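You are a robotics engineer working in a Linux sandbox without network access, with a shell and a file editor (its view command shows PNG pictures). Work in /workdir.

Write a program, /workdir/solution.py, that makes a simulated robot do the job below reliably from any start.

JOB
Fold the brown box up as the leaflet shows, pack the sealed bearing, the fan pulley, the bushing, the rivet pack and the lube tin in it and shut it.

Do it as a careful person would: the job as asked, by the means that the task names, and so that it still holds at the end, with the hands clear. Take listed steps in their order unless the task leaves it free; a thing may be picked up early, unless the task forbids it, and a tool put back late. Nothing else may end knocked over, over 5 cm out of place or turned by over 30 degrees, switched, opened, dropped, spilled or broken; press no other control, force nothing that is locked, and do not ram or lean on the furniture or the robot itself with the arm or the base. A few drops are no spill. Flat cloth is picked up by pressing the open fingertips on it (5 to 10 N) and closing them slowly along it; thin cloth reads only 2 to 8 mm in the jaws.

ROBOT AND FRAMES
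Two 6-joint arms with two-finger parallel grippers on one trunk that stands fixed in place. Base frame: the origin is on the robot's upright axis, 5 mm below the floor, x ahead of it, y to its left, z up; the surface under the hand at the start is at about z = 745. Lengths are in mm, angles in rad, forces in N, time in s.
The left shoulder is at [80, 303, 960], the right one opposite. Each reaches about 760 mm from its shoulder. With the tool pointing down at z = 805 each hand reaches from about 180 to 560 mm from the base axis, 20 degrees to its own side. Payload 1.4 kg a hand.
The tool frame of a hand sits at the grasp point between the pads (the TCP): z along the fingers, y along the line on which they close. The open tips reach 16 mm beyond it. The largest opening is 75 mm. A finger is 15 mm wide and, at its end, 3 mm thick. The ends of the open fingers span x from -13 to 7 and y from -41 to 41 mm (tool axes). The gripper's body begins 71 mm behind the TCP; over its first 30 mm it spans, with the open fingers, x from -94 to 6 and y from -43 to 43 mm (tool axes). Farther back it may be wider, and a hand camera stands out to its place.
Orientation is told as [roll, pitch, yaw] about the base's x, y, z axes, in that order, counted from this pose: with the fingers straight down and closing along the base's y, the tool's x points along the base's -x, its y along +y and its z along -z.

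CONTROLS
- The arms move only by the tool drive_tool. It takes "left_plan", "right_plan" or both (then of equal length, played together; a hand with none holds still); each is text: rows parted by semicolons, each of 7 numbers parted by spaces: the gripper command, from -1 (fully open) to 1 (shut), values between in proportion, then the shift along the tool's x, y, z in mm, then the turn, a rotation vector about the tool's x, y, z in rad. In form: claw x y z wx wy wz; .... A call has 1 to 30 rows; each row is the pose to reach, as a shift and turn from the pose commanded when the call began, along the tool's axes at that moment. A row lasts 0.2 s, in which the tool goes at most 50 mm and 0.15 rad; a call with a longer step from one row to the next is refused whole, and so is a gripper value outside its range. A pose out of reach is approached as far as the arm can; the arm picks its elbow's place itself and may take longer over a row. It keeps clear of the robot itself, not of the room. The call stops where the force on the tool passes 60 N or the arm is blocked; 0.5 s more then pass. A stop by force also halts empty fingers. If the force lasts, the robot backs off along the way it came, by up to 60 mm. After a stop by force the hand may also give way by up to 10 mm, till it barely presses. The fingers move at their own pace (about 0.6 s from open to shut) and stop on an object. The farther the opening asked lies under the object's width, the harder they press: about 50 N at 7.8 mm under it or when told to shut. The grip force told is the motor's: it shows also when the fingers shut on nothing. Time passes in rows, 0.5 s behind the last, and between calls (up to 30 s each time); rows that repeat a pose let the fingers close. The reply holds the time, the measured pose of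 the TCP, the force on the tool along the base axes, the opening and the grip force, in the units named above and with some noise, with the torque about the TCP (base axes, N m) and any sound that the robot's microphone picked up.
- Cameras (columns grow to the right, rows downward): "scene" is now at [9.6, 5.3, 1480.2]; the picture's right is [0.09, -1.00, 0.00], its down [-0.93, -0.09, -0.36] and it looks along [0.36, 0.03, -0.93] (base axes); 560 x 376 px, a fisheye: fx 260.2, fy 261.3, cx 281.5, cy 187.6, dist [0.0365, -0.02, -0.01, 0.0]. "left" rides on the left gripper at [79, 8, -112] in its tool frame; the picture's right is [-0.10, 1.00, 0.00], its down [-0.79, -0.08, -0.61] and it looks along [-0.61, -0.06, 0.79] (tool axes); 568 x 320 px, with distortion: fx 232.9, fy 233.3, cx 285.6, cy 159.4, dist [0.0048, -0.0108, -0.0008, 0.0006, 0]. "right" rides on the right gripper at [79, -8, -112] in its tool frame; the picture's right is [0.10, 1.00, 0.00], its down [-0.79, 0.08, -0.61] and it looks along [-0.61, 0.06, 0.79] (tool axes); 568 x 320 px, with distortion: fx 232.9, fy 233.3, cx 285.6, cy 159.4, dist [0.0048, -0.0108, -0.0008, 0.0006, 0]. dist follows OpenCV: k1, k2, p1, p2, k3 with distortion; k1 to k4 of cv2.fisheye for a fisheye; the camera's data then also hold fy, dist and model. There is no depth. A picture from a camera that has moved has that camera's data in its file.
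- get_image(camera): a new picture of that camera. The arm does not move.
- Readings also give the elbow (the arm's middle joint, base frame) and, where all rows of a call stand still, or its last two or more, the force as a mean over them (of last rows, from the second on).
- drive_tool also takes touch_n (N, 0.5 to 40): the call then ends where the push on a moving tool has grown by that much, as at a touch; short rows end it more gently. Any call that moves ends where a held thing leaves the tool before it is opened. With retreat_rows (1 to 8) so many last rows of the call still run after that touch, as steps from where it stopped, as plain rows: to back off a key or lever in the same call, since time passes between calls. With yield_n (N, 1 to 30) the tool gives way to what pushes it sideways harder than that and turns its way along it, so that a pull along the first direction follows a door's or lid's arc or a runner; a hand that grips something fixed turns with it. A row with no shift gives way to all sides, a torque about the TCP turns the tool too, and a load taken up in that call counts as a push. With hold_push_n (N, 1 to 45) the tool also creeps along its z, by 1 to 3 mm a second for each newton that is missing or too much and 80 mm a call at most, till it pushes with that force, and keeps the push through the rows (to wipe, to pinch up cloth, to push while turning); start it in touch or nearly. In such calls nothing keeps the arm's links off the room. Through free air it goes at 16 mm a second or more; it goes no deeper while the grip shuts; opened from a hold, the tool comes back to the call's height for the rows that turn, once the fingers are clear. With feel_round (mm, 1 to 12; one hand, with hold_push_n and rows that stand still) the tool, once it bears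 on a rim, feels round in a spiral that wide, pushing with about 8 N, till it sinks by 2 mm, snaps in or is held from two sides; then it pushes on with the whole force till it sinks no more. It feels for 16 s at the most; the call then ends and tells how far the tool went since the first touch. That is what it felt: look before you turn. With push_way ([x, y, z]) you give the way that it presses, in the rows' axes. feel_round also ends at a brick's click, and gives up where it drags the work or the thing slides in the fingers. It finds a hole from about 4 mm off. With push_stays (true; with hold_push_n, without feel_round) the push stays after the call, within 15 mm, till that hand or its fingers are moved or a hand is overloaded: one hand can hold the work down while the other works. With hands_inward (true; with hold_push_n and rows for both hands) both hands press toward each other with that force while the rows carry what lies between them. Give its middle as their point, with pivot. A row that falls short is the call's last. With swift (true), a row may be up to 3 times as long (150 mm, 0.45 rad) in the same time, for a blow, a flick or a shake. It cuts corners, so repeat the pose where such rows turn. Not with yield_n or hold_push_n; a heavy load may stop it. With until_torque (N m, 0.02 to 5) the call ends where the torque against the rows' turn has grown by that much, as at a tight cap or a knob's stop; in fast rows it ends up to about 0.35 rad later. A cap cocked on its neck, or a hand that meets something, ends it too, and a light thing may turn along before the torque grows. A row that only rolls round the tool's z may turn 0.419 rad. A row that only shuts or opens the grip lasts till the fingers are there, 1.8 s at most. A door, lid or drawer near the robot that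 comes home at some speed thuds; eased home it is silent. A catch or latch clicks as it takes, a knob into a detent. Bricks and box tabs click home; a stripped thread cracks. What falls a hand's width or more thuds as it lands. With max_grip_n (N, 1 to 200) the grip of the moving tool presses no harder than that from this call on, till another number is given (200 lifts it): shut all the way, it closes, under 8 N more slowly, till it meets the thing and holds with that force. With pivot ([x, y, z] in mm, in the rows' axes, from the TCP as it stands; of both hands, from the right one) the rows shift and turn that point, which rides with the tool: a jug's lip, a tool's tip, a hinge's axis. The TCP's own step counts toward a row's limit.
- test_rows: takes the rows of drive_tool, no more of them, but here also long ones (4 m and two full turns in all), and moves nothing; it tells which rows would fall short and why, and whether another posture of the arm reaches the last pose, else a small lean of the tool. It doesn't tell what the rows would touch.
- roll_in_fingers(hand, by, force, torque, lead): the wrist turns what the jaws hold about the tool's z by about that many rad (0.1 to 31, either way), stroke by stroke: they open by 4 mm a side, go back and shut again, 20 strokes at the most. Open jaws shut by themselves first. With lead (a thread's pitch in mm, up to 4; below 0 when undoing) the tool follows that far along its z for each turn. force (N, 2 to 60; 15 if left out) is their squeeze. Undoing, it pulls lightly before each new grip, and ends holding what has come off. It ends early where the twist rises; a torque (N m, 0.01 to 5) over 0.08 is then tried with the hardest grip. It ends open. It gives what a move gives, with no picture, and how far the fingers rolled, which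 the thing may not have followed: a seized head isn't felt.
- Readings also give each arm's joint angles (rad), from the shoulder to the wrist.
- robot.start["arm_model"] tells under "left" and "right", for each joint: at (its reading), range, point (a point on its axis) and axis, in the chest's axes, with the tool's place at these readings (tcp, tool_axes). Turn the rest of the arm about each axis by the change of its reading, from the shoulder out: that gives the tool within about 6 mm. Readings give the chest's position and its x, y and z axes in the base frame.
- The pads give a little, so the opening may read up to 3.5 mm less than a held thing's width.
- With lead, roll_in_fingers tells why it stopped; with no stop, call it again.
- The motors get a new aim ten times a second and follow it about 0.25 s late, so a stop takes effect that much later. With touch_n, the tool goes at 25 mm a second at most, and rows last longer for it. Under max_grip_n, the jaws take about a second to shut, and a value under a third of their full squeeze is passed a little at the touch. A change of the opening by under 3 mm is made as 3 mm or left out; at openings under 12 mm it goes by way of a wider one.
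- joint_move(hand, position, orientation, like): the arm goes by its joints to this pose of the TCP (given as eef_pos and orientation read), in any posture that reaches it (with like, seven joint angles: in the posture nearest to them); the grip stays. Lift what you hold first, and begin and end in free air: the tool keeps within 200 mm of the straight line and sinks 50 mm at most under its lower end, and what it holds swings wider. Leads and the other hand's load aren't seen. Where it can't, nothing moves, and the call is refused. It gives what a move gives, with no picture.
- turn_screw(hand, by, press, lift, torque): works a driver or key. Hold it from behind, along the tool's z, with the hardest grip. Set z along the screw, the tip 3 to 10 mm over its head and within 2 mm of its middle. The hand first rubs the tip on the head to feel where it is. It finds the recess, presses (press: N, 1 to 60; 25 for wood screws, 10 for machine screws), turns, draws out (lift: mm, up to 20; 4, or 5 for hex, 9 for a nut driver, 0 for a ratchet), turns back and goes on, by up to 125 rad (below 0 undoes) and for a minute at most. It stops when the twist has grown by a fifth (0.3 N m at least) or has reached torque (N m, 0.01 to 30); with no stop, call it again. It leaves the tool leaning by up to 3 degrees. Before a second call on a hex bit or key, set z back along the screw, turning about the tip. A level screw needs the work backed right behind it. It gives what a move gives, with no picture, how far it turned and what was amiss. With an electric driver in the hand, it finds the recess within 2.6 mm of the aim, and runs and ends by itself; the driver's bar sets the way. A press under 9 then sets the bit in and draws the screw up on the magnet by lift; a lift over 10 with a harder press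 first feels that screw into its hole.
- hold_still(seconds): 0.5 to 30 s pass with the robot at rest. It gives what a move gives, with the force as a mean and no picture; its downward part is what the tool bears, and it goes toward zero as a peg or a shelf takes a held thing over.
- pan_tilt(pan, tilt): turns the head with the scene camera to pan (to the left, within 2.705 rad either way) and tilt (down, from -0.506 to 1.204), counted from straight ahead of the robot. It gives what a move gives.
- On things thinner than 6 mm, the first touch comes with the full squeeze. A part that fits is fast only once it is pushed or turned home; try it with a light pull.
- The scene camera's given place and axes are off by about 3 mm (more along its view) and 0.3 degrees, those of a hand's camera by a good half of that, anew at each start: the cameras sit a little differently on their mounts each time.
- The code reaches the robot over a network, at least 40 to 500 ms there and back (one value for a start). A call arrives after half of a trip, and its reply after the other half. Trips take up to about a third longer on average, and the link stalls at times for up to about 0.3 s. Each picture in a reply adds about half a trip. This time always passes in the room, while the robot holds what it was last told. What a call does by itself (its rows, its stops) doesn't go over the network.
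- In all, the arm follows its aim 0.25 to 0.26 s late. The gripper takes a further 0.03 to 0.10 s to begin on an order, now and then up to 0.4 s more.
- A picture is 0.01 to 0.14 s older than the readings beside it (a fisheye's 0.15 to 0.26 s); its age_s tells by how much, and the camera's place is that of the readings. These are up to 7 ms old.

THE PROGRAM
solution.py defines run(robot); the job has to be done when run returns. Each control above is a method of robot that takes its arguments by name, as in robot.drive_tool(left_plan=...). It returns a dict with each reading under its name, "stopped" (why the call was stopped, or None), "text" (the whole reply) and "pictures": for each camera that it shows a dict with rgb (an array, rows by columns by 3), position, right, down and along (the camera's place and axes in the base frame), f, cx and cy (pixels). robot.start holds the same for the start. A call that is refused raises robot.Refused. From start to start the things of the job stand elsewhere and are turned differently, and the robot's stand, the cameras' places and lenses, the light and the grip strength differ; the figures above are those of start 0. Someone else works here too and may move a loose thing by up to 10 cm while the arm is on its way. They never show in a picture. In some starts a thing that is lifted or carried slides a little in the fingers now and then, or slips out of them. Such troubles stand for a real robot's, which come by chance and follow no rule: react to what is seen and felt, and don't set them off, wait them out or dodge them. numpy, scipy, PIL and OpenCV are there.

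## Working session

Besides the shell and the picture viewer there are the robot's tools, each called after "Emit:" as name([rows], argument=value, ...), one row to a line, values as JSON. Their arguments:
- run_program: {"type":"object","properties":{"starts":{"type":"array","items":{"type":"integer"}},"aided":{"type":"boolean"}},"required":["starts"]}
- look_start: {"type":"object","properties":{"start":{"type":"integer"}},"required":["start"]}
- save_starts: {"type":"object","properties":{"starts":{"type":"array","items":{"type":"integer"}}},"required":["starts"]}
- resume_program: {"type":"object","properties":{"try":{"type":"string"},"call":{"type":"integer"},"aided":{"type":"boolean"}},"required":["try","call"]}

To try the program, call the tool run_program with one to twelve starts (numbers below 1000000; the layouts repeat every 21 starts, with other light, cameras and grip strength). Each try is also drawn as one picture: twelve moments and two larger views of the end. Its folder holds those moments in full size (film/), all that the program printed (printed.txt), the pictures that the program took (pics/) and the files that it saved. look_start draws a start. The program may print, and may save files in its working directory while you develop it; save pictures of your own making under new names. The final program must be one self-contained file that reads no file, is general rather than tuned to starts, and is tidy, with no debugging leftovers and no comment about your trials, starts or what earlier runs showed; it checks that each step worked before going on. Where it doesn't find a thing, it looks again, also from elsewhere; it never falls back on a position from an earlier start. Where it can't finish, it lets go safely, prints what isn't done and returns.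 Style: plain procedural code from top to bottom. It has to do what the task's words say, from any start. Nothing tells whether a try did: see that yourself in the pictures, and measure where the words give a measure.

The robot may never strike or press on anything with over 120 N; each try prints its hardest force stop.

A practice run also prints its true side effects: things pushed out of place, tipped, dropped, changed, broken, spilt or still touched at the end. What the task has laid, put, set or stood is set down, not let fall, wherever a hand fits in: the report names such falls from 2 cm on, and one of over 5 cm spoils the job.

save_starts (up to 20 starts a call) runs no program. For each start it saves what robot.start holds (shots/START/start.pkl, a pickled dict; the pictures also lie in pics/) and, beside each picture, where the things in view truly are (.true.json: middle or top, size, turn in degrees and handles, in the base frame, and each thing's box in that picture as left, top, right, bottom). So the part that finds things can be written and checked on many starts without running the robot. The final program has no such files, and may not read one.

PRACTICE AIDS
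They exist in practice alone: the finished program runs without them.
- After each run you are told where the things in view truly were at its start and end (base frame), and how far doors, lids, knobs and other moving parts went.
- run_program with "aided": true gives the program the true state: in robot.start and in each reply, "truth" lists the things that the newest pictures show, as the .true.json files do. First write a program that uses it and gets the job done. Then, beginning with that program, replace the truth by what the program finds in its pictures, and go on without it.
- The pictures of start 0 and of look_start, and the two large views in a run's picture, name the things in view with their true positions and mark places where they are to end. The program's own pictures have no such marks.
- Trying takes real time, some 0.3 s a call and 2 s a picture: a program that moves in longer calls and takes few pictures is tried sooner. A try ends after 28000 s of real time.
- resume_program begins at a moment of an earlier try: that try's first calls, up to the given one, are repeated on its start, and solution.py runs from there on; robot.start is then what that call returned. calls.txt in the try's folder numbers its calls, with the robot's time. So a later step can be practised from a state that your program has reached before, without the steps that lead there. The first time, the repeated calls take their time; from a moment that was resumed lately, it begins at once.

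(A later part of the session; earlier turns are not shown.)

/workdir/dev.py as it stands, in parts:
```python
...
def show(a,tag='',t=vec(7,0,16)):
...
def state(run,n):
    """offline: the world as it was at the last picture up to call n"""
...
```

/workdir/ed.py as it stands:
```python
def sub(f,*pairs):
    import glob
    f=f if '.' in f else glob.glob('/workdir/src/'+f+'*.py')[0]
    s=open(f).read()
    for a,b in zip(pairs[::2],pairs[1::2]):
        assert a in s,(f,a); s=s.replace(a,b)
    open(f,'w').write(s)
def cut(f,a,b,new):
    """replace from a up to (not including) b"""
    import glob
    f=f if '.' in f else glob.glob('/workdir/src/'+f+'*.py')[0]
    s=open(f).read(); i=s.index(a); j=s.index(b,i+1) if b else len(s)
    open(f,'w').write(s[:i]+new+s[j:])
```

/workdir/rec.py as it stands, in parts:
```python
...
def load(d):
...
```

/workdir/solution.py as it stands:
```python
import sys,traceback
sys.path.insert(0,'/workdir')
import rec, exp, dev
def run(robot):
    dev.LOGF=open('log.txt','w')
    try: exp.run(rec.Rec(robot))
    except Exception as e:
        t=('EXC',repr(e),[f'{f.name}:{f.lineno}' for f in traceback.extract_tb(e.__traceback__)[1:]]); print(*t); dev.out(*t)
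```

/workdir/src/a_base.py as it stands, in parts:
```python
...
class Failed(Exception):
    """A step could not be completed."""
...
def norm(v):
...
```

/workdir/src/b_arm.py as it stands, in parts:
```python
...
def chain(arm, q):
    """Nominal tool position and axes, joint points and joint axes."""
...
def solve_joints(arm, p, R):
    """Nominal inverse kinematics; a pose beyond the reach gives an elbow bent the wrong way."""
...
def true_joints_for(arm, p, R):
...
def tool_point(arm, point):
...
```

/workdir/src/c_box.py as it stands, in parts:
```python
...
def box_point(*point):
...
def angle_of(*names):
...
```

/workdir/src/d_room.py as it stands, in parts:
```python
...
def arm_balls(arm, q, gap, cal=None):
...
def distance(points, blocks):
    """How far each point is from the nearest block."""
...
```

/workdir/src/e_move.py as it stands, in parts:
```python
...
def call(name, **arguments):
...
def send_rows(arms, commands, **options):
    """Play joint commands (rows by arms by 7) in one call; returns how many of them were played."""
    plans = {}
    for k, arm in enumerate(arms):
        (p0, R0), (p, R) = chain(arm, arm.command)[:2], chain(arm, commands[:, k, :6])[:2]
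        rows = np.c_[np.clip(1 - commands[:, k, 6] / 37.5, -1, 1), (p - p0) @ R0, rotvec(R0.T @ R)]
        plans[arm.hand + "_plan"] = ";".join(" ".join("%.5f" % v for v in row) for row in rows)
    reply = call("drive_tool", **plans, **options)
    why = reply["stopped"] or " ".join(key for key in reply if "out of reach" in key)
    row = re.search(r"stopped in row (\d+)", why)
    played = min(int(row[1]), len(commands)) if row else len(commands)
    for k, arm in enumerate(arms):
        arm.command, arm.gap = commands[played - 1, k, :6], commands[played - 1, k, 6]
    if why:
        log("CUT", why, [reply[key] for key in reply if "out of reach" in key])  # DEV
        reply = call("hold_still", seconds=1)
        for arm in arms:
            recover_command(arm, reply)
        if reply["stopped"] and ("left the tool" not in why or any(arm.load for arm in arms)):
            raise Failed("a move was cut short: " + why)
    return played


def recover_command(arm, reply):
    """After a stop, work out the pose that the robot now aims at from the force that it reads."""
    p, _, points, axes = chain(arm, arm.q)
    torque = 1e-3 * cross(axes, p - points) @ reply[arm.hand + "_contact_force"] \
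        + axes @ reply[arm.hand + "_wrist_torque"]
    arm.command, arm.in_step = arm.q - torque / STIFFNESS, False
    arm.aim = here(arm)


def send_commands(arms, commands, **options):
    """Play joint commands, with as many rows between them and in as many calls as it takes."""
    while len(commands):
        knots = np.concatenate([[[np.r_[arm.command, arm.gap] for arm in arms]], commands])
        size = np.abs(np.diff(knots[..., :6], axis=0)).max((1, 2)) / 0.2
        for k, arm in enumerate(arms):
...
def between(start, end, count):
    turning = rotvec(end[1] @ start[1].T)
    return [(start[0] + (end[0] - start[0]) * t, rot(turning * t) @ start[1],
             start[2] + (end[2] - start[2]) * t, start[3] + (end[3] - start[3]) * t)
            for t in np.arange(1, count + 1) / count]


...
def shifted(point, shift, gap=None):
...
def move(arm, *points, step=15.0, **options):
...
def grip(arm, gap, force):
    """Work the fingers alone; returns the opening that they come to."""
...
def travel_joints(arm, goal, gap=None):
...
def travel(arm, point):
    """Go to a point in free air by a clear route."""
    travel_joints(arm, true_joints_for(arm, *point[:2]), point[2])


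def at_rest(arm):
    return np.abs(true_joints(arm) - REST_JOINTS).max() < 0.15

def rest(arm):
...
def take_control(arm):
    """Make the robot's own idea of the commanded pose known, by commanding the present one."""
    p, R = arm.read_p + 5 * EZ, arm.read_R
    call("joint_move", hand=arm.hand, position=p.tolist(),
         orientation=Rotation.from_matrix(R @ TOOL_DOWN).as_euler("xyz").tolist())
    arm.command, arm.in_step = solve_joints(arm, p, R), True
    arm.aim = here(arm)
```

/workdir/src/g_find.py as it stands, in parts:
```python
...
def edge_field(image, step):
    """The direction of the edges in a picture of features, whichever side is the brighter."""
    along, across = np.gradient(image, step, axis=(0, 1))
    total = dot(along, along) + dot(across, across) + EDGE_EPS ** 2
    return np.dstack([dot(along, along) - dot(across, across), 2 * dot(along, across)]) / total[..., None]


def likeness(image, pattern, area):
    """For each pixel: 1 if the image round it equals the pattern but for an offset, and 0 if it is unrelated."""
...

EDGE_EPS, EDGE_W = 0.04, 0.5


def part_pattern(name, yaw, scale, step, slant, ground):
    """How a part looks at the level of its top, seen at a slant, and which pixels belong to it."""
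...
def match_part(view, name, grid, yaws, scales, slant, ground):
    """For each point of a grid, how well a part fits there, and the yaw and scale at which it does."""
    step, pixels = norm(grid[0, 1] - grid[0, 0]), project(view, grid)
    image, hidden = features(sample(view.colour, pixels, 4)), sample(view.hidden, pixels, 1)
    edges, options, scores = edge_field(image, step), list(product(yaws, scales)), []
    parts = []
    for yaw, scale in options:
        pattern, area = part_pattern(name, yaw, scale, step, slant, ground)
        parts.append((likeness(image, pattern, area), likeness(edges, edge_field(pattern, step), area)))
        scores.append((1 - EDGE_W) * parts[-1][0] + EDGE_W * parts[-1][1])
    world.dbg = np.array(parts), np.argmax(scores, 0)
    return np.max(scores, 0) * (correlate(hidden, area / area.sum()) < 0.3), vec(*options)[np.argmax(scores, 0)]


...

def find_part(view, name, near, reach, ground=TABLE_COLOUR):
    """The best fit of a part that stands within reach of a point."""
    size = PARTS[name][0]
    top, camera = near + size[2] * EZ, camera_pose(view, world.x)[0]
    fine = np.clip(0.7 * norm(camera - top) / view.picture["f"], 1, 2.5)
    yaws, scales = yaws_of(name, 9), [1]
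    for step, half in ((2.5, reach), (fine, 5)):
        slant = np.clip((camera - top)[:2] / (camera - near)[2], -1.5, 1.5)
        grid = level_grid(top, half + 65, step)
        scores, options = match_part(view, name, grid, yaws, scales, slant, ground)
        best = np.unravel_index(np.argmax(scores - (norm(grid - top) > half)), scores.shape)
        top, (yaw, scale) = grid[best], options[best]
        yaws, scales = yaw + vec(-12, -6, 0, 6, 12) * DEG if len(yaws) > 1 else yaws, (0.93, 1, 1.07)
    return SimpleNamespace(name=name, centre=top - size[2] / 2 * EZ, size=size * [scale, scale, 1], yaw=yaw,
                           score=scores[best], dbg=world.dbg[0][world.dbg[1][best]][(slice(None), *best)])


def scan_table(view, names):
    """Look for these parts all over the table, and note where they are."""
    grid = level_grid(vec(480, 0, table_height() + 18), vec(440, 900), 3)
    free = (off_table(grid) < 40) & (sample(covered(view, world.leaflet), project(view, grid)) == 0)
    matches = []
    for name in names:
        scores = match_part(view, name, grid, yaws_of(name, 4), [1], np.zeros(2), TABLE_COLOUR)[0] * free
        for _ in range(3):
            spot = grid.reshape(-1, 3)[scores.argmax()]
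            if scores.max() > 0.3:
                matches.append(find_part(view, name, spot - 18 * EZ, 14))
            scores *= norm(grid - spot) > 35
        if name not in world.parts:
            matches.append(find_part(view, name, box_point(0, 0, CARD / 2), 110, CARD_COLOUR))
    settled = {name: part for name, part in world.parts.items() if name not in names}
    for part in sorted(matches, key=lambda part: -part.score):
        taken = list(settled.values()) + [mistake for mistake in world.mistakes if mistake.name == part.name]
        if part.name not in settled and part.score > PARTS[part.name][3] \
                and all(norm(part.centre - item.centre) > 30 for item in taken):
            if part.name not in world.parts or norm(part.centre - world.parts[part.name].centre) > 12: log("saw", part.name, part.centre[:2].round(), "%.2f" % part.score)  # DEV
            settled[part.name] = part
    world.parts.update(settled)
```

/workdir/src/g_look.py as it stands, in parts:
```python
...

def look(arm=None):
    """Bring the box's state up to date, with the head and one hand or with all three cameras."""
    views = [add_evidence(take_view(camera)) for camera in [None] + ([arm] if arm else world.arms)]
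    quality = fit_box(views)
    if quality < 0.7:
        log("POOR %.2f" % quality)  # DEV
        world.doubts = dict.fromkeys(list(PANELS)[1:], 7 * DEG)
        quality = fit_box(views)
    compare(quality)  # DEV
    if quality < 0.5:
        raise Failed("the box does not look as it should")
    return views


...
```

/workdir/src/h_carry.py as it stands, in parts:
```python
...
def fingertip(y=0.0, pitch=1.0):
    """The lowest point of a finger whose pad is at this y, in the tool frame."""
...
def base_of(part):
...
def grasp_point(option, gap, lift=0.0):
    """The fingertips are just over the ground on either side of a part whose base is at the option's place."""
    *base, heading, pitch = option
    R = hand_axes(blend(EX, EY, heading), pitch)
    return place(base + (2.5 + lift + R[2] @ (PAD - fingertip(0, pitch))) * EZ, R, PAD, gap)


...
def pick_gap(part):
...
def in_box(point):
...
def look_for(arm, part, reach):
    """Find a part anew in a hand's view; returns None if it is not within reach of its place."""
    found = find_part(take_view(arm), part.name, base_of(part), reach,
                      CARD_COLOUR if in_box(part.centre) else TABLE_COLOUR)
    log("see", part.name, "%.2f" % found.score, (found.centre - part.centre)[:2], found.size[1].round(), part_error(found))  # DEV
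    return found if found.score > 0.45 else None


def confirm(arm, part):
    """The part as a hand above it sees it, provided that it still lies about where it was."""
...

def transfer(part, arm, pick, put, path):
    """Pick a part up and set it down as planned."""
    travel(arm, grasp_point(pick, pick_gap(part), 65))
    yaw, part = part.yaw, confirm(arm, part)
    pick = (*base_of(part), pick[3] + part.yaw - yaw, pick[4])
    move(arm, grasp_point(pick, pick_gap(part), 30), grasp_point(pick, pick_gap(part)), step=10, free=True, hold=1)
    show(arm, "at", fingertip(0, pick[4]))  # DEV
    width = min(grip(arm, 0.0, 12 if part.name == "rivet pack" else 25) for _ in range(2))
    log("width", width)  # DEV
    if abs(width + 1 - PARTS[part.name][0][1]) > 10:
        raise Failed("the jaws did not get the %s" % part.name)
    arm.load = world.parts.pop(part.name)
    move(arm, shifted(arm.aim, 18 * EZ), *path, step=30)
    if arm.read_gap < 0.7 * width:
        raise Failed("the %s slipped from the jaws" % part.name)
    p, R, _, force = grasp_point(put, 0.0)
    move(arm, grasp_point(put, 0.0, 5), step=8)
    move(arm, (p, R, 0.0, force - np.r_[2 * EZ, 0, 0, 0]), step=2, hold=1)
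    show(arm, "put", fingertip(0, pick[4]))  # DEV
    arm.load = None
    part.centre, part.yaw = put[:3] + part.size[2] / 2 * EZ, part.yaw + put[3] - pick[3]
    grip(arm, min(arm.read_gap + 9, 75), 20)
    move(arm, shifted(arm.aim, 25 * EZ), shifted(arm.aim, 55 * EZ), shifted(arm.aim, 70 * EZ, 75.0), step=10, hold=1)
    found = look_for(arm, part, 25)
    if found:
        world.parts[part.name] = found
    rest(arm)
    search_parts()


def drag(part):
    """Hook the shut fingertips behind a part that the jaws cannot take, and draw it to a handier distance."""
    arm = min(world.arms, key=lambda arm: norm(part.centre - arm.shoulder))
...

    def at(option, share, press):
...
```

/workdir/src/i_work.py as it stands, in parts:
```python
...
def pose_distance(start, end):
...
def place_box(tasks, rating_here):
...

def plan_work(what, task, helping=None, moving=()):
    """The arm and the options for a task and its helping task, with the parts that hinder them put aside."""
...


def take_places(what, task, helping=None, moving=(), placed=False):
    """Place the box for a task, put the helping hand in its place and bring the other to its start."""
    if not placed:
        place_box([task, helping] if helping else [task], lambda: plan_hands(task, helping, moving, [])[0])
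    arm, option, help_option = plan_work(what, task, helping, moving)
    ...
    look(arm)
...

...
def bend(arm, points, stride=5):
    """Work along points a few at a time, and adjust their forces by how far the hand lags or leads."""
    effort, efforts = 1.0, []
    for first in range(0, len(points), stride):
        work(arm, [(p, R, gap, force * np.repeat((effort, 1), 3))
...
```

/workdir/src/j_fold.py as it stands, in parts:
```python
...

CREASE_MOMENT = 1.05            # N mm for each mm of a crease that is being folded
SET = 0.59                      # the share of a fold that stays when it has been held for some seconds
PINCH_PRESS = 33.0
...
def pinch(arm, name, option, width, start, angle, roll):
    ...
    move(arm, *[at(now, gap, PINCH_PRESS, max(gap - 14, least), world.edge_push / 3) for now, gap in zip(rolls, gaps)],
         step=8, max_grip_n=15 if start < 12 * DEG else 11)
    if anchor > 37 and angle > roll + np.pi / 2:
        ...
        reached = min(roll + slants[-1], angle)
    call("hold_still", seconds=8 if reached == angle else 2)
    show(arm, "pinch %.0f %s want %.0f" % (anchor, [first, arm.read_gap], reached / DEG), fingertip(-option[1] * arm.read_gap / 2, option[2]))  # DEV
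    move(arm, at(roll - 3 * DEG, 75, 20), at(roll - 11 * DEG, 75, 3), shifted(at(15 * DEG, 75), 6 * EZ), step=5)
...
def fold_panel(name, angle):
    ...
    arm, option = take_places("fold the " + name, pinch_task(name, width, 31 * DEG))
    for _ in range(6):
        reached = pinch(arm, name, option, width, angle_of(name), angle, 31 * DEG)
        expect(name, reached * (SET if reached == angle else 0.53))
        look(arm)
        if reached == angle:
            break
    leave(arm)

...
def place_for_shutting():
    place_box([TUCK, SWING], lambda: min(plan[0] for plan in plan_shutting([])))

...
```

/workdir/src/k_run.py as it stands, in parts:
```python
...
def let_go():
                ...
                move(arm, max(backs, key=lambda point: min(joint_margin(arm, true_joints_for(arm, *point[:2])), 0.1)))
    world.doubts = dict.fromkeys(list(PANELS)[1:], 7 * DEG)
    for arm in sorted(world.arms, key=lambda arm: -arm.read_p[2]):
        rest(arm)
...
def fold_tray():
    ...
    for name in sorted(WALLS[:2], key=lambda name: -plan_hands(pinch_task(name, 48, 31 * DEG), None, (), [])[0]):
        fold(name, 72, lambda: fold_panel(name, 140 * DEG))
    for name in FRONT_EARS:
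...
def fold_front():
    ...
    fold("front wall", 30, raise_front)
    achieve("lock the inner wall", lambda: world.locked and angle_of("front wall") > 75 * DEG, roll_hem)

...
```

```bash
cd /workdir && for s in 32 49 43 39; do echo == $s; sed -n '/lock the inner wall/,/fold the left wing/p' runs/066_start$s/log.txt | grep -v "^slide\|^choose\|^carry\|^park\|^see\|^width\|^ at\|^ put" | sed 's/\. / /g; s/\.\]/]/g; s/(4[0-9][0-9].*//' | cut -c1-150; done
```

```text
== 32
## 345 lock the inner wall t804
plan roll the inner wall over r [40.0,-1.0,0.0] [0.0,115.0,1.0,0.3] 0.7
 down tip [-34 14 37] rail [45 -25 109] gap 35.3 5.3 F [-1 1 14] [88.8,7.5,95.3,80.4] 
CUT stopped in row 2 (right hand): the held thing left the tool; the commanded pose is now the measured one []
 down tip [-34 13 30] rail [45 -24 103] gap 34.8 4.2 F [-0 1 12] [89.5,11.6,107.7,82.0] 
 down tip [-34 13 30] rail [45 -24 103] gap 34.8 4.2 F [-0 1 12] [89.5,11.6,107.7,82.0] 
 squeeze tip [-34 7 23] rail [45 6 105] gap 8.4 37.0 F [-2 -0 9] [90.6,55.3,122.9,87.6] 
 tight tip [-40 6 23] rail [68 6 58] gap 8.4 36.6 F [0 1 7] [90.5,59.0,120.4,87.9] 
 press 14 tip [-40 7 23] rail [68 6 58] gap 8.4 35.7 F [6 0 12] [90.5,59.0,120.3,87.9] 
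 press 26 tip [-41 7 21] rail [68 7 56] gap 8.4 36.3 F [8 2 22] [90.5,59.1,120.3,87.9] 
 press 36 tip [-44 9 18] rail [65 7 51] gap 8.4 36.6 F [11 1 30] [90.5,59.4,120.0,87.9] 
 press 45 tip [-47 8 18] rail [63 5 49] gap 8.4 37.9 F [10 2 39] [90.5,60.0,119.5,88.0] 
 press 54 tip [-47 9 17] rail [63 7 48] gap 8.4 37.8 F [14 2 47] [90.5,60.2,119.3,88.0] 
 press 54 tip [-47 8 17] rail [62 6 49] gap 8.4 38.1 F [15 3 46] [90.5,60.4,119.1,88.0] 
 tight tip [-46 7 24] rail [63 4 57] gap 8.4 36.6 F [-5 0 0] [90.5,60.9,118.6,88.0] 
 press 14 tip [-46 8 23] rail [63 5 56] gap 8.4 36.9 F [2 2 10] [90.5,60.8,118.7,88.0] 
 press 26 tip [-44 8 22] rail [65 5 55] gap 8.4 37.2 F [6 0 24] [90.5,60.8,118.7,88.0] 
 press 36 tip [-47 8 18] rail [63 6 50] gap 8.4 37.1 F [7 1 32] [90.5,60.8,118.7,88.0] 
 press 45 tip [-47 9 18] rail [63 6 49] gap 8.4 36.8 F [11 1 39] [90.5,60.9,118.6,88.0] 
 press 54 tip [-47 9 17] rail [63 7 48] gap 8.4 36.7 F [12 2 47] [90.5,61.0,118.5,88.0] 
 press 54 tip [-48 8 17] rail [61 5 48] gap 8.4 36.9 F [16 4 47] [90.5,60.9,118.6,88.0] 
 tight tip [-46 8 25] rail [63 6 58] gap 8.4 37.0 F [-6 -1 -0] [90.5,60.8,118.7,88.0] 
 press 14 tip [-45 8 23] rail [64 5 56] gap 8.4 36.8 F [-1 1 12] [90.5,61.1,118.5,88.0] 
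 press 26 tip [-46 9 21] rail [63 7 54] gap 8.4 37.1 F [7 1 22] [90.5,61.0,118.5,88.0] 
 press 36 tip [-47 8 18] rail [63 6 50] gap 8.4 37.0 F [9 1 32] [90.5,61.0,118.5,88.0] 
 press 45 tip [-47 9 18] rail [62 6 49] gap 8.4 37.4 F [10 1 38] [90.5,61.0,118.5,88.0] 
 press 54 tip [-47 9 17] rail [63 6 49] gap 8.4 37.0 F [12 2 45] [90.5,61.0,118.5,88.0] 
 press 54 tip [-47 7 17] rail [63 4 49] gap 8.4 36.9 F [9 3 43] [90.5,61.1,118.4,88.0] 
L390 0.96 F45(52) T40(35) I74(71) @436,-122,-5 err-2,-2,3,0
## 390 lock the inner wall t929
plan roll the inner wall over r [40.0,-1.0,0.0] [0.0,115.0,1.0,0.3] 0.7
 down tip [-35 3 36] rail [44 -34 109] gap 35.5 1.8 F [-1 -2 16] [86.5,36.7,72.2,84.0] 
 down tip [-35 4 35] rail [45 -33 108] gap 35.5 2.9 F [0 -4 20] [87.3,36.7,71.7,84.0] 
 down tip [-35 5 35] rail [44 -33 107] gap 35.8 3.7 F [-1 -4 24] [88.2,36.7,71.2,84.0] 
 squeeze tip [-35 8 43] rail [46 3 123] gap 23.0 58.4 F [-2 -6 24] [90.9,-5.2,115.7,83.9] 
L409 0.92 T24(14)
## 409 lock the inner wall t979
plan roll the inner wall over r [40.0,-1.0,0.0] [0.0,115.0,1.0,0.3] 0.7
 down tip [-34 -1 18] rail [45 -34 94] gap 35.5 1.4 F [-0 1 7] [89.1,35.4,110.8,85.7] 
 down tip [-34 -1 18] rail [45 -34 94] gap 35.5 1.4 F [-0 1 7] [89.1,35.4,110.8,85.7] 
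 down tip [-34 -1 18] rail [45 -34 94] gap 35.5 1.4 F [-0 1 7] [89.1,35.4,110.8,85.7] 
 squeeze tip [-35 -1 14] rail [44 0 96] gap 8.4 39.7 F [-4 -2 8] [90.4,62.7,117.0,88.0] 
 tight tip [-29 -1 14] rail [78 4 54] gap 8.4 58.2 F [-9 -5 5] [90.4,62.6,117.1,88.1] 
 press 14 tip [-29 -1 13] rail [78 4 54] gap 9.1 7.1 F [-0 -2 13] [90.5,62.6,117.0,88.1] 
 press 26 tip [-28 -2 11] rail [78 3 52] gap 9.1 6.8 F [3 -0 24] [90.4,62.7,116.9,88.1] 
HEARD heard: click,click
 press 36 tip [-30 -3 6] rail [77 2 46] gap 9.4 6.1 F [1 0 30] [89.7,80.5,99.9,88.8] 
L431 0.92 Ls89 Rs90 Lfe90 Rfe90 F89 T82(79) I98 @446,-124,-3
## 431 fold the left wing t1040
== 49
## 464 lock the inner wall t1103
L474 0.90 Ls76 @413,-121,-3
plan roll the inner wall over r [55.0,-1.0,0.0] [0.0,115.0,1.0,0.3] 0.69
 down tip [-49 20 48] rail [30 -25 116] gap 34.6 4.0 F [-1 -1 18] [93.5,31.2,50.5,78.7] 
 down tip [-49 20 47] rail [30 -23 115] gap 35.0 5.9 F [-0 -1 24] [93.3,31.1,55.6,79.6] 
 down tip [-50 20 46] rail [29 -23 115] gap 35.0 6.7 F [-0 -1 27] [93.0,31.1,58.8,80.4] 
 squeeze tip [-49 15 52] rail [31 9 133] gap 0.0 41.1 F [-2 -2 31] [93.6,46.8,38.7,81.1] 
L494 0.93 F49(54) T24(27) I46(36) err2,-3,2,0
## 494 lock the inner wall t1181
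plan roll the inner wall over r [55.0,-1.0,0.0] [0.0,115.0,1.0,0.3] 0.68
 down tip [-48 13 43] rail [31 -27 114] gap 36.5 10.1 F [-0 2 18] [89.4,28.3,72.0,81.7] 
CUT stopped in row 3 (right hand): the held thing left the tool; the commanded pose is now the measured one []
 down tip [-48 4 18] rail [30 -30 94] gap 35.3 4.0 F [-2 4 8] [88.6,49.7,102.1,86.0] 
 down tip [-48 4 18] rail [30 -30 94] gap 35.3 4.0 F [-2 4 8] [88.6,49.7,102.1,86.0] 
 squeeze tip [-47 2 13] rail [31 2 96] gap 8.4 52.9 F [-3 -1 5] [90.5,60.0,119.5,87.8] 
 tight tip [-51 0 23] rail [57 2 60] gap 8.4 59.9 F [-6 -2 9] [90.5,60.0,119.5,88.0] 
 press 14 tip [-51 1 23] rail [57 2 60] gap 8.7 6.3 F [-5 -2 13] [90.5,60.6,118.8,88.0] 
 press 26 tip [-50 1 23] rail [57 3 60] gap 9.1 8.5 F [-5 -0 25] [90.4,70.3,109.8,88.3] 
HEARD heard: click,click
 press 36 tip [-54 0 20] rail [54 2 55] gap 9.5 7.5 F [-3 -0 33] [90.4,80.3,100.1,88.8] 
L521 0.92 Ls89 Rs90 Lfe90 Rfe90 F89 T82 I98
## 521 fold the left wing t1251
== 43
## 378 lock the inner wall t788
plan roll the inner wall over l [-55.0,1.0,0.0] [0.0,115.0,2.1,0.3] 0.33
 down tip [51 15 46] rail [-29 -26 116] gap 35.5 7.8 F [1 -1 20] [93.1,9.6,77.2,None] 
 down tip [51 15 45] rail [-29 -27 115] gap 35.5 7.8 F [0 -2 26] [93.0,9.4,79.5,None] 
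 down tip [51 15 45] rail [-29 -27 115] gap 35.5 7.9 F [2 -3 29] [92.9,9.7,80.8,None] 
 squeeze tip [51 10 47] rail [-30 4 127] gap 23.3 58.4 F [2 -5 27] [91.3,-3.4,109.5,None] 
L398 0.94 T26(0) I48(67)
## 398 lock the inner wall t833
plan roll the inner wall over l [-55.0,1.0,0.0] [0.0,115.0,2.1,0.3] 0.33
L403 0.89 err-1,0,5,-1
CUT stopped in row 25 (left hand): the held thing left the tool; the commanded pose is now the measured one []
 down tip [53 12 29] rail [-27 -25 101] gap 36.1 1.8 F [-0 0 8] [89.9,8.3,115.2,None] 
 down tip [53 12 29] rail [-27 -25 101] gap 36.1 1.8 F [-0 0 8] [89.9,8.3,115.2,None] 
 down tip [53 12 29] rail [-27 -25 101] gap 36.1 1.8 F [-0 0 8] [89.9,8.3,115.2,None] 
 squeeze tip [52 2 20] rail [-28 1 101] gap 8.2 51.2 F [1 -1 10] [90.6,56.8,122.4,None] 
 tight tip [54 1 22] rail [-54 1 58] gap 8.2 58.6 F [9 -5 9] [90.5,59.6,119.9,None] 
 press 14 tip [55 2 22] rail [-53 2 58] gap 8.8 7.0 F [4 -2 15] [90.5,60.4,119.0,None] 
 press 26 tip [56 2 22] rail [-52 2 57] gap 9.0 7.9 F [1 -1 27] [90.3,64.8,114.9,None] 
HEARD heard: click,click
 press 36 tip [59 1 17] rail [-49 2 51] gap 9.4 7.6 F [-1 -0 34] [90.3,79.5,100.9,None] 
L424 0.95 Ls89 Rs89 Lfe90 Rfe90 F90 T82(78) I98(101)
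## 424 fold the left wing t892
== 39
## 343 lock the inner wall t695
plan roll the inner wall over r [55.0,-1.0,0.0] [0.0,115.0,1.0,0.3] 0.7
L348 0.78 @448,-120,-6 err1,-16,0,0
 down tip [-47 16 43] rail [31 -25 115] gap 35.9 3.8 F [-0 1 16] [91.0,50.7,47.8,83.4] 
 down tip [-47 10 25] rail [31 -26 99] gap 35.9 4.7 F [-0 5 11] [88.6,97.4,56.6,90.0] 
 down tip [-47 10 25] rail [31 -26 99] gap 35.9 4.7 F [-0 5 11] [88.6,97.4,56.6,90.0] 
 squeeze tip [-48 19 25] rail [32 10 106] gap 16.7 50.9 F [-3 -2 12] [88.7,96.3,63.1,90.0] 
 tight tip [-48 19 22] rail [59 13 59] gap 16.7 51.0 F [5 1 12] [88.7,91.8,69.4,89.8] 
 press 14 tip [-49 18 21] rail [58 12 57] gap 18.1 6.6 F [4 3 14] [88.7,91.3,69.9,89.8] 
 press 26 tip [-50 17 18] rail [58 10 54] gap 18.9 5.8 F [5 3 24] [88.7,91.3,69.9,89.8] 
 press 36 tip [-52 17 14] rail [56 11 50] gap 18.9 5.8 F [5 2 32] [88.7,91.3,69.9,89.7] 
 press 45 tip [-52 18 13] rail [55 11 49] gap 18.9 6.8 F [6 2 42] [88.7,91.3,69.8,89.7] 
 press 54 tip [-52 17 13] rail [56 10 48] gap 18.9 6.2 F [-0 1 48] [88.7,91.4,69.8,89.7] 
 press 54 tip [-52 18 13] rail [56 11 48] gap 18.9 6.7 F [-7 0 44] [88.7,91.4,69.8,89.6] 
 tight tip [-50 18 20] rail [58 13 57] gap 17.0 50.5 F [-4 1 3] [88.6,86.4,77.4,89.6] 
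 press 14 tip [-50 17 19] rail [58 11 56] gap 17.6 6.1 F [1 2 11] [88.6,85.9,78.1,89.5] 
 press 26 tip [-50 17 17] rail [58 11 54] gap 17.8 6.3 F [1 1 26] [88.6,86.1,77.7,89.5] 
 press 36 tip [-52 17 14] rail [56 12 50] gap 17.8 6.9 F [4 1 32] [88.6,86.5,77.2,89.5] 
 press 45 tip [-52 17 13] rail [56 12 49] gap 17.8 6.5 F [-1 1 40] [88.6,86.9,76.6,89.5] 
 press 54 tip [-52 17 13] rail [56 11 49] gap 17.8 6.9 F [0 0 47] [88.6,87.3,76.1,89.5] 
 press 54 tip [-52 18 13] rail [56 12 49] gap 18.1 7.7 F [2 2 42] [88.6,87.5,75.7,89.4] 
 tight tip [-50 18 19] rail [58 14 57] gap 16.5 51.1 F [-0 1 4] [88.6,85.4,79.0,89.4] 
 press 14 tip [-50 17 19] rail [58 12 56] gap 17.3 6.3 F [4 2 13] [88.6,84.8,79.7,89.4] 
 press 26 tip [-49 17 17] rail [58 12 55] gap 17.3 6.6 F [2 0 25] [88.6,85.0,79.5,89.4] 
 press 36 tip [-52 15 14] rail [56 10 50] gap 17.6 6.2 F [1 1 33] [88.6,85.3,79.0,89.3] 
 press 45 tip [-52 16 13] rail [56 10 49] gap 17.6 6.7 F [2 1 39] [88.6,85.7,78.4,89.3] 
 press 54 tip [-52 16 13] rail [56 10 49] gap 17.8 7.4 F [0 0 48] [88.6,86.3,77.6,89.3] 
 press 54 tip [-52 17 12] rail [56 11 48] gap 17.8 6.6 F [7 3 44] [88.6,86.8,76.9,89.3] 
L384 0.93 F48 T32(56) I77(46) @452,-109,-6 err5,-4,0,0
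## 384 lock the inner wall t802
plan roll the inner wall over r [55.0,-1.0,0.0] [0.0,115.0,1.0,0.3] 0.68
 down tip [-50 2 41] rail [29 -37 113] gap 35.4 3.5 F [-3 -2 20] [82.4,63.1,46.2,92.1] 
 down tip [-51 3 40] rail [29 -36 112] gap 35.1 2.3 F [-1 -6 23] [83.5,63.3,45.2,92.1] 
 down tip [-50 4 40] rail [29 -35 112] gap 35.4 3.8 F [-1 -5 26] [84.7,63.3,44.2,92.1] 
 squeeze tip [-51 11 45] rail [31 4 125] gap 20.8 51.1 F [-3 -6 24] [91.1,18.8,94.7,92.1] 
 tight tip [-50 9 46] rail [58 3 80] gap 16.7 51.0 F [8 -1 19] [90.8,0.7,117.3,92.1] 
 press 14 tip [-51 7 46] rail [58 1 79] gap 20.0 7.3 F [8 0 19] [88.1,28.3,91.2,92.1] 
 press 26 tip [-53 9 42] rail [56 1 74] gap 20.0 7.3 F [12 -1 29] [89.9,29.3,91.2,92.1] 
 press 36 tip [-68 15 34] rail [43 1 56] gap 30.5 5.8 F [9 -0 33] [90.9,33.4,88.5,92.1] 
 press 45 tip [-68 15 33] rail [43 1 55] gap 30.8 7.4 F [13 -1 42] [90.9,40.0,82.6,92.1] 
 press 54 tip [-68 15 31] rail [43 1 53] gap 31.3 7.0 F [9 -1 50] [90.8,46.4,76.7,92.1] 
 press 54 tip [-68 15 30] rail [42 2 53] gap 31.1 5.8 F [11 -0 51] [90.8,49.2,76.2,92.1] 
 tight tip [-65 3 31] rail [45 3 61] gap 8.4 50.3 F [-8 -3 1] [90.4,63.3,116.4,88.1] 
 press 14 tip [-64 2 28] rail [46 3 58] gap 9.2 6.2 F [-5 -2 15] [90.2,67.1,112.7,88.2] 
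HEARD heard: click,click
 press 26 tip [-63 2 26] rail [47 3 56] gap 9.7 4.9 F [-6 -0 28] [89.8,80.5,99.9,88.8] 
L414 0.94 Ls89 Rs89 Lfe90 Rfe90 F86(90) T82 I98
## 414 fold the left wing t877
```

```bash
cd /workdir && python - <<'E'
from ed import *
sub('g_find',''' + EDGE_EPS ** 2''',''' + 0.035 ** 2''','''EDGE_EPS, EDGE_W = 0.04, 0.5


''','','''    parts = []
''','','''        parts.append((likeness(image, pattern, area), likeness(edges, edge_field(pattern, step), area)))
        scores.append((1 - EDGE_W) * parts[-1][0] + EDGE_W * parts[-1][1])
    world.dbg = np.array(parts), np.argmax(scores, 0)
''','''        scores.append((likeness(image, pattern, area) + likeness(edges, edge_field(pattern, step), area)) / 2)
''',', dbg=world.dbg[0][world.dbg[1][best]][(slice(None), *best)])',')',
'''        best = np.unravel_index(np.argmax(scores - (norm(grid - top) > half)), scores.shape)
''','''        for place in taken:
            scores *= norm(grid - place) > 27
        best = np.unravel_index(np.argmax(scores - (norm(grid - top) > half)), scores.shape)
''','''def find_part(view, name, near, reach, ground=TABLE_COLOUR):
    """The best fit of a part that stands within reach of a point."""''','''def find_part(view, name, near, reach, ground=TABLE_COLOUR, taken=()):
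    """The best fit of a part that stands within reach of a point, other than at the places taken."""''',
'''find_part(view, name, box_point(0, 0, CARD / 2), 110, CARD_COLOUR))''','''find_part(view, name, box_point(0, 0, CARD / 2), 110, CARD_COLOUR, places_but(name)))''',
'''def scan_table(''','''def places_but(name):
    return [part.centre for part in world.parts.values() if part.name != name]


def scan_table(''',
'''key=lambda part: -part.score):
        taken''','''key=lambda part: (part.name == "sealed bearing", -part.score)):
        taken''',
'''part.score > PARTS[part.name][3] \\''','''part.score > (0.48 if in_box(part.centre) else PARTS[part.name][3]) \\''')
sub('h_carry','''CARD_COLOUR if in_box(part.centre) else TABLE_COLOUR)''','''CARD_COLOUR if in_box(part.centre) else TABLE_COLOUR, places_but(part.name))''',
'''    return found if found.score > 0.45 else None''','''    return found if found.score > (0.33 if reach < 30 else 0.42) else None''',
'''(2.5 + lift + R[2]''','''(1 + lift + R[2]''')
cut('h_carry','def transfer','def drag','''def touch_down(arm, option, gap, press):
    p, R, _, force = grasp_point(option, gap)
    move(arm, grasp_point(option, gap, 5), step=9, free=not arm.load)
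    move(arm, (p, R, gap, force - np.r_[press * EZ, 0, 0, 0]), step=2, hold=1)


def pick_up(arm, part, pick):
    """Set the fingertips down round a part, centre them by a last look and shut them; returns the opening."""
    gap = pick_gap(part)
    travel(arm, grasp_point(pick, gap, 65))
    yaw, part = part.yaw, confirm(arm, part)
    posture = pick[3] + part.yaw - yaw, pick[4]
    move(arm, grasp_point((*base_of(part), *posture), gap, 30), step=10)
    touch_down(arm, (*base_of(part), *posture), gap, 4)
    show(arm, "at", fingertip(0, pick[4]))  # DEV
    seen = SimpleNamespace(**vars(part))
    seen.centre = part.centre + (tool_point(arm, fingertip(0, pick[4])) - base_of(part)) * EZ
    miss = ((look_for(arm, seen, 20) or seen).centre - tool_point(arm, PAD)) * [1, 1, 0]
    log("miss", miss)  # DEV
    if norm(miss) > 6:
        move(arm, shifted(arm.aim, 5 * EZ))
        touch_down(arm, (*base_of(part) + miss, *posture), gap, 4)
    width = min(grip(arm, 0.0, 12 if part.name == "rivet pack" else 30) for _ in range(2))
    log("width", width)  # DEV
    if abs(width + 1 - PARTS[part.name][0][1]) > 10:
        raise Failed("the jaws did not get the %s" % part.name)
    arm.load = world.parts.pop(part.name)
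    arm.load.yaw -= posture[0]
    return width


def transfer(part, arm, pick, put, path):
    """Pick a part up and set it down as planned."""
    width = pick_up(arm, part, pick)
    move(arm, shifted(arm.aim, 18 * EZ), *path, step=30)
    if arm.read_gap > 0.7 * width:
        touch_down(arm, put, 0.0, 3)
    show(arm, "put", fingertip(0, pick[4]))  # DEV
    if arm.read_gap < 0.7 * width:
        raise Failed("the %s slipped from the jaws" % part.name)
    part, arm.load = arm.load, None
    part.centre, part.yaw = np.r_[tool_point(arm, PAD)[:2], put[2] + part.size[2] / 2], part.yaw + put[3]
    world.parts[part.name] = part
    grip(arm, min(arm.read_gap + 9, 75), 20)
    move(arm, shifted(arm.aim, 25 * EZ), shifted(arm.aim, 55 * EZ), shifted(arm.aim, 70 * EZ, 75.0), step=10, hold=1)
    world.parts[part.name] = look_for(arm, part, 20) or part
    rest(arm)


''')
cut('e_move','''    if why:
        log("CUT"''','def recover_command','''    if why:
        log("CUT", why, [reply[key] for key in reply if "out of reach" in key])  # DEV
        recover(arms, reply["stopped"])
    return played


def wait(seconds):
    stopped = call("hold_still", seconds=seconds)["stopped"]
    if stopped:
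        recover(world.arms, stopped)


def recover(arms, stopped):
    """Take up the commands again after a call was cut short; only the loss of a touch is harmless."""
    harmful = stopped and ("left the tool" not in stopped or any(arm.load for arm in arms))
    reply = call("hold_still", seconds=1)
    for arm in world.arms if harmful else arms:
        recover_command(arm, reply)
    if harmful:
        raise Failed("a move was cut short: " + stopped)


''')
sub('e_move','''    return [(start[0] + (end[0] - start[0]) * t, rot(turning * t) @ start[1],
             start[2] + (end[2] - start[2]) * t, start[3] + (end[3] - start[3]) * t)
            for t in np.arange(1, count + 1) / count]''','''    shares = np.arange(1, count + 1) / count
    gaps = start[2] + (end[2] - start[2]) * shares
    gaps *= (gaps > 12) | (end[2] > 0)                  # the jaws skip small orders, so they are shut in one step
    return [(start[0] + (end[0] - start[0]) * t, rot(turning * t) @ start[1], gap, start[3] + (end[3] - start[3]) * t)
            for t, gap in zip(shares, gaps)]''',
'''    travel_joints(arm, true_joints_for(arm, *point[:2]), point[2])
''','''    travel_joints(arm, true_joints_for(arm, *point[:2]), point[2])
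    if not arm.in_step:
        take_control(arm)
        move(arm, shifted(point, 0), hold=1)
''',
'''    call("joint_move", hand=arm.hand, position=p.tolist(),
''','''    call("joint_move", hand=arm.hand, position=p.tolist(), like=np.insert(arm.q, 2, 0).tolist(),
''')
import re
s=open('src/j_fold.py').read()
s=s.replace('''    call("hold_still", seconds=8 if reached == angle else 2)
''','''    if reached == angle:
        wait(8)
''')
s=re.sub(r'call\("hold_still", seconds=(\d)\)',r'wait(\1)',s)
s=s.replace('''CREASE_MOMENT = 1.05            # N mm for each mm of a crease that is being folded
''','')
open('src/j_fold.py','w').write(s)
sub('j_fold','''step=8, max_grip_n=15 if''','''step=8, hold=2, max_grip_n=15 if''',
'''    for _ in range(6):
        reached = pinch''','''    pose = world.x[POSE]
    for _ in range(8):
        reached = pinch''','''        if reached == angle:
            break''','''        if reached == angle or pose_distance(pose, world.x[POSE]) > 25:
            break''','else 0.53','else 0.5')
sub('k_run','140 * DEG','148 * DEG','angle_of("front wall") > 75 * DEG, roll_hem)','angle_of("front wall") > 75 * DEG, roll_hem, 9)',
'''    world.doubts = dict.fromkeys(list(PANELS)[1:], 7 * DEG)
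''','''    doubt_all()
''')
sub('g_look','''        world.doubts = dict.fromkeys(list(PANELS)[1:], 7 * DEG)
''','''        doubt_all()
''','''def look(arm''','''def doubt_all():
    fixed = FRONT + FRONT_EARS + WALLS[:2] if world.locked else []
    world.doubts = {name: 7 * DEG for name in list(PANELS)[1:] if name not in fixed}


def look(arm''')
E
grep -n "def expect" -A8 src/*.py; grep -n "^FRONT\|^WALLS\|^LID" src/*.py; cat src/d_room.py
```

```text
src/c_box.py:115:def expect(name, angle, doubt=7 * DEG):
src/c_box.py-116-    """Take a crease to be near this angle till the next look."""
src/c_box.py-117-    world.x[crease(name)], world.doubts[name] = angle, doubt
src/c_box.py-118-
src/c_box.py-119-
src/c_box.py:46:WALLS = ["left side", "right side", "front wall"]
src/c_box.py:47:FRONT = ["front wall", "wall top", "inner wall"]
src/c_box.py:48:FRONT_EARS = ["left front ear", "right front ear"]
src/c_box.py:49:LID = ["back wall", "lid", "flap", "left wing", "right wing"]
src/j_fold.py:328:LID_OPTIONS = list(product((-20, 0, 20), vec(-90, -60, -30, 0, 30, 60, 90) * DEG, vec(-25, -12, 0, 12, 25) * DEG))
# ---------------------------------------------------------------- clearance

# Balls that cover a finger (y counted from its pad) and the rest of a hand, in the tool frame.
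FINGER_BALLS = vec((1, 2, 11, 5), (1, 5, -8, 6), (-20, 5, -10, 6), (-2, 9, -32, 9), (-22, 9, -32, 9),
                   (-44, 9, -35, 9), (-6, 17, -60, 13), (-44, 17, -60, 13), (-80, 17, -66, 13))
HAND_BALLS = vec(*[(x, y, -89, 20) for x in (-13, -44, -75) for y in (-24, 24)],
                 (-44, 0, -122, 35), (12, 0, -125, 18), (48, 0, -125, 14), (88, 0, -120, 26))
LINK_BALLS = [(5, 5, 0, 38), (4, 4, 0, 38), (3, 4, 0.5, 40), (3, 3, 0, 42), (2, 3, 0.75, 48), (2, 3, 0.5, 55),
              (2, 3, 0.25, 55), (2, 2, 0, 55), (1, 2, 0.6, 50)]
FINGER_COUNT = 2 * len(FINGER_BALLS)
BALL_RADII = np.r_[FINGER_BALLS[:, 3], FINGER_BALLS[:, 3], HAND_BALLS[:, 3], vec(*LINK_BALLS)[:, 3]]
# The robot keeps its two arms' commanded poses about this far apart; it does not count the cameras.
GUARD_RADII = BALL_RADII + np.r_[np.full(FINGER_COUNT + 8, 8), -80, -80, 10, 0, 0, 10, 25, 30, 30, 25, 10]


def block(centre, half, R=np.eye(3), pad=0.0):
    return np.r_[centre, half, pad, R.ravel()]


PLINTH = block((0, 0, 820), (160, 410, 73))
BODY_BLOCKS = [block((0, 0, 700), (160, 405, 193), pad=8), block((0, 0, 1200), (60, 70, 400), pad=20)]


def arm_balls(arm, q, gap, cal=None):
    p, R, points = true_chain(arm, q, cal)
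    finger = FINGER_BALLS[:, :3] + EY * (gap + 0 * q[..., 0])[..., None, None] / 2
    hand = np.concatenate([finger, finger * [1, -1, 1], 0 * finger[..., :1, :] + HAND_BALLS[:, :3]], -2)
    links = np.stack([points[..., a, :] * (1 - t) + points[..., b, :] * t for a, b, t, _ in LINK_BALLS], -2)
    return np.concatenate([hand @ inverse(R) + p[..., None, :], links], -2)


def card_blocks(but=()):
    blocks = []
    for name, (shift, R) in panel_frames(world.x).items():
        outline = world.x[SIZE] * PANELS[name].outline
        low, high = outline.min(0), outline.max(0)
        if name not in but:
            blocks.append(block(shift + R @ (low + high) / 2, (high - low + CARD * EZ) / 2, R))
    return blocks


def flat_panels():
    return [name for name, (_, R) in panel_frames(world.x).items() if R[2, 2] > 0.99]


def table_height():
    return world.x[BOX][2] - CARD / 2


def table_block():
    return block((0, 0, table_height() - 200), (2000, 2000, 200))


def off_table(points):
    return distance(points * [1, 1, 0] + world.table[2] * EZ, [world.table])


def part_blocks(*but):
    """Blocks for the parts; a round one takes three."""
    return [block(part.centre, part.size / 2 * shape, turn(EZ, part.yaw + angle * DEG))
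            for part in world.parts.values() if part.name not in but
            for shape, angle in ([(1, 0)] if part.size[0] > part.size[1] else
                                 product([(0.93, 0.53, 1)], (0, 60, 120)))]


def fixed_blocks():
    return BODY_BLOCKS + world.leaflet + world.walls


def other(arm):
    return world.arms[arm is world.arms[0]]


def arm_blocks(arm, q=None, margin=15):
    balls = arm_balls(arm, true_joints(arm) if q is None else q, arm.gap)
    return [block(centre, (0, 0, 0), pad=radius + margin) for centre, radius in zip(balls, BALL_RADII)]


def guard_blocks(arm, q, gap, force):
    balls = arm_balls(arm, q + joint_loads(arm, q, force)[1] / STIFFNESS, gap)
    return [block(centre, (0, 0, 0), pad=radius) for centre, radius in zip(balls, GUARD_RADII)]


def distance(points, blocks):
    """How far each point is from the nearest block."""
    nearest = np.full(points.shape[:-1], 1e4)
    for item in blocks:
        over = np.abs((points - item[:3]) @ item[7:].reshape(3, 3)) - item[3:6]
        outside = np.maximum(over, 0)
        depth = np.minimum(np.maximum(np.maximum(over[..., 0], over[..., 1]), over[..., 2]), 0)
        nearest = np.minimum(nearest, np.sqrt(np.einsum("...i,...i", outside, outside)) + depth - item[6])
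    return nearest


def clearance(arm, q, gap, blocks, touched=()):
    """The least room around an arm. Its fingers may meet the touched blocks."""
    balls = arm_balls(arm, q, gap)
    as_read = arm_balls(arm, q - world.x[arm.cal][ZERO], gap, 0 * CAL_MEAN)
    room = np.minimum(distance(balls, blocks), distance(as_read, BODY_BLOCKS))
    room[..., FINGER_COUNT:] = np.minimum(room[..., FINGER_COUNT:],
                                          distance(balls[..., FINGER_COUNT:, :], touched))
    return (room - BALL_RADII).min(-1)


def joint_margin(arm, q):
    """The least angle left to a joint's stop; 150 mm of spare reach count as one rad."""
    read = q - world.x[arm.cal][ZERO]
    low = np.maximum(arm.limits[:, 0], [-2, -2, 0, -2, 0.15, -3])
    high = np.minimum(arm.limits[:, 1], [2, 3, 3, 2, np.pi - 0.15, 3])
    bend = q[..., 2] - FOREARM_BEND
    spare = (UPPER_ARM + FOREARM) * bend * np.abs(bend) / 8
    return np.minimum(np.minimum(read - low, high - read).min(-1), spare / 150)


def stack(paths):
    """Paths of equal length as arrays of positions, axes, gaps and forces."""
    return [np.array([[point[k] for point in path] for path in paths], float) for k in range(4)]


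def joint_ease(arm, q):
    """From 1 up, these paths keep well off the joints' stops; under 0, they are unusable."""
    jumps = np.abs(np.diff(q, axis=-2)).max((-1, -2), initial=0) > 2.2
    return np.where(jumps, -1, (joint_margin(arm, q).min(-1) - 0.05) / 0.2)


def rate(arm, keys, costs, blocks, touched, guarded, keep=60):
    """Rate stacked key poses by their room at the joints and around the arm; under 0 is unusable."""
    p, R, gap, force = keys
    q = true_joints_for(arm, p, R)
    ease = joint_ease(arm, q)
    rating = np.full(ease.shape, -1.0)
    order = np.argsort(costs - np.minimum(ease, 1), kind="stable")
    order = order[ease[order] > 0]
    for first in range(0, len(order), keep):
        some = order[first:first + keep]
        if rating.max() >= min(ease[some[0]], 1) - costs[some[0]] + 2:
            break
        push = joint_loads(arm, q[some], force[some])[1]
        aim = q[some] + push / STIFFNESS
        worst = np.minimum.reduce([
            (1.25 - strain(arm, q[some], push).max(-1)) / 0.25,
            ease[some], (joint_margin(arm, aim).min(-1) - 0.04) / 0.15,
            (clearance(arm, q[some], gap[some], blocks, touched).min(-1) - 2) / 20,
            clearance(arm, aim, gap[some], BODY_BLOCKS).min(-1) / 10])
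        apart = (distance(arm_balls(arm, aim, gap[some]), guarded) - GUARD_RADII).min((-1, -2))
        merit = np.minimum(worst, 1) + np.minimum(apart / 40 - 1, 0) - costs[some]
        rating[some] = np.where(worst > 0, np.maximum(merit + 2, 0.01), -1)
    return rating


def ranked(options, keys_of, cost_of, arms=None, blocks=(), touched=None, guarded=(), count=1):
    """Each arm's best (rating, arm, option) for a motion whose key poses depend on the option."""
    keys, costs = stack([keys_of(*option) for option in options]), vec(*[cost_of(*o) for o in options])
    touched = (card_blocks() if touched is None else touched) + [table_block()]
    found = []
    for arm in arms or world.arms:
        rating = rate(arm, keys, costs, fixed_blocks() + list(blocks), touched, guarded)
        found += [(rating[k], arm, options[k]) for k in np.argsort(-rating)[:count] if rating[k] > 0]
    return sorted(found, key=lambda item: -item[0])


def choose(what, *arguments, **options):
    found = ranked(*arguments, **options)
    if not found:
        raise Failed("no arm has room to " + what)
    log("choose", what, found[0][1].hand[0], np.round(found[0][2], 1).tolist(), round(found[0][0] - 2, 2))  # DEV
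    return found[0][1:]
```

```bash
cd /workdir && python - <<'E'
from ed import *
sub('i_work','''    effort, efforts = 1.0, []
''','''    effort = 1.0
    efforts = []  # DEV
''',''', moving=(), placed=False):''',''', moving=()):''','''    if not placed:
        place_box(''','''    place_box(''')
E
cp solution.py stub.py
cat > build.py <<'E'
"""build.py [file]: the self-contained program (default final.py); 'cp stub.py solution.py' gives the logging stub"""
import glob,re,sys
text='\n\n\n'.join(''.join(l for l in open(f) if not l.rstrip().endswith('# DEV')).strip('\n') for f in sorted(glob.glob('/workdir/src/*.py')))+'\n'
out=sys.argv[1] if len(sys.argv)>1 else 'final.py'
open('/workdir/'+out,'w').write(text); compile(text,out,'exec')
for i,l in enumerate(text.split('\n')):
    if len(l)>120: print('long',i+1,len(l),l.strip()[:60])
for n in re.findall(r'^def (\w+)',text,re.M)+[w for m in re.findall(r'^([A-Z_, ]+) =',text,re.M) for w in m.split(', ')]:
    if len(re.findall(r'\b'+n+r'\b',text))<2: print('unused',n)
import collections
print([n for n,c in collections.Counter(re.findall(r'^def (\w+)',text,re.M)).items() if c>1],text.count('\n'),'lines')
E
python build.py; python -m pyflakes final.py 2>&1 | head; cat > t4.py <<'E'
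import rec
from dev import *
L=state('066_start49',786); arm=world.arms[1]
for n,k,r,note in L[1:]:
    if note['n']==787:
        p,R=chain(arm,arm.command)[:2]
        for i,row in enumerate(k['right_plan'].split(';')):
            row=np.array(row.split(),float); q=solve_joints(arm,p+R@row[1:4],R@rot(row[4:])); b=arm_balls(arm,q,37.5*(1-row[0]),0*CAL_MEAN); d=distance(b,BODY_BLOCKS)-BALL_RADII
            if i>12: print(i+1,(q*100).round(),d.argmin(),d.min().round(),b[d.argmin()])
print(arm.limits.T*100)
E
python t4.py
```

```text
long 1115 121 "rivet pack": (vec(62, 40, 21), (120, 40, 38), [((62, 40), (
long 1481 122 if joint_margin(arm, knots).min() < 0.04 or clearance(arm, k
long 2167 123 for name, angle in zip(FRONT + FRONT_EARS + WALLS[:2], (90, 
unused panel_point
unused     K
unused     R
unused         R
unused     R
unused     R
unused     R
unused     R
unused     R
unused         R
unused     R
unused     R
[] 2450 lines
python3.13: No module named pyflakes
14 [-89.   7. 231.  78. 148.  69.] 15 28.0 [ 176.5 -448.9  908.3]
15 [-94.  13. 232.  76. 147.  73.] 15 24.0 [ 168.8 -449.   895.8]
16 [-100.   20.  233.   74.  147.   79.] 10 19.0 [ 173.9 -435.3  831.4]
17 [-105.   26.  234.   72.  146.   83.] 9 13.0 [ 168.7 -429.   801.3]
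18 [-105.   26.  234.   72.  146.   83.] 9 13.0 [ 168.7 -429.   801.3]
[[-258.3  -58.     3.5 -153.6    3.5 -205.9]
 [ 301.9  205.9  305.4  153.6  310.7  205.9]]
```

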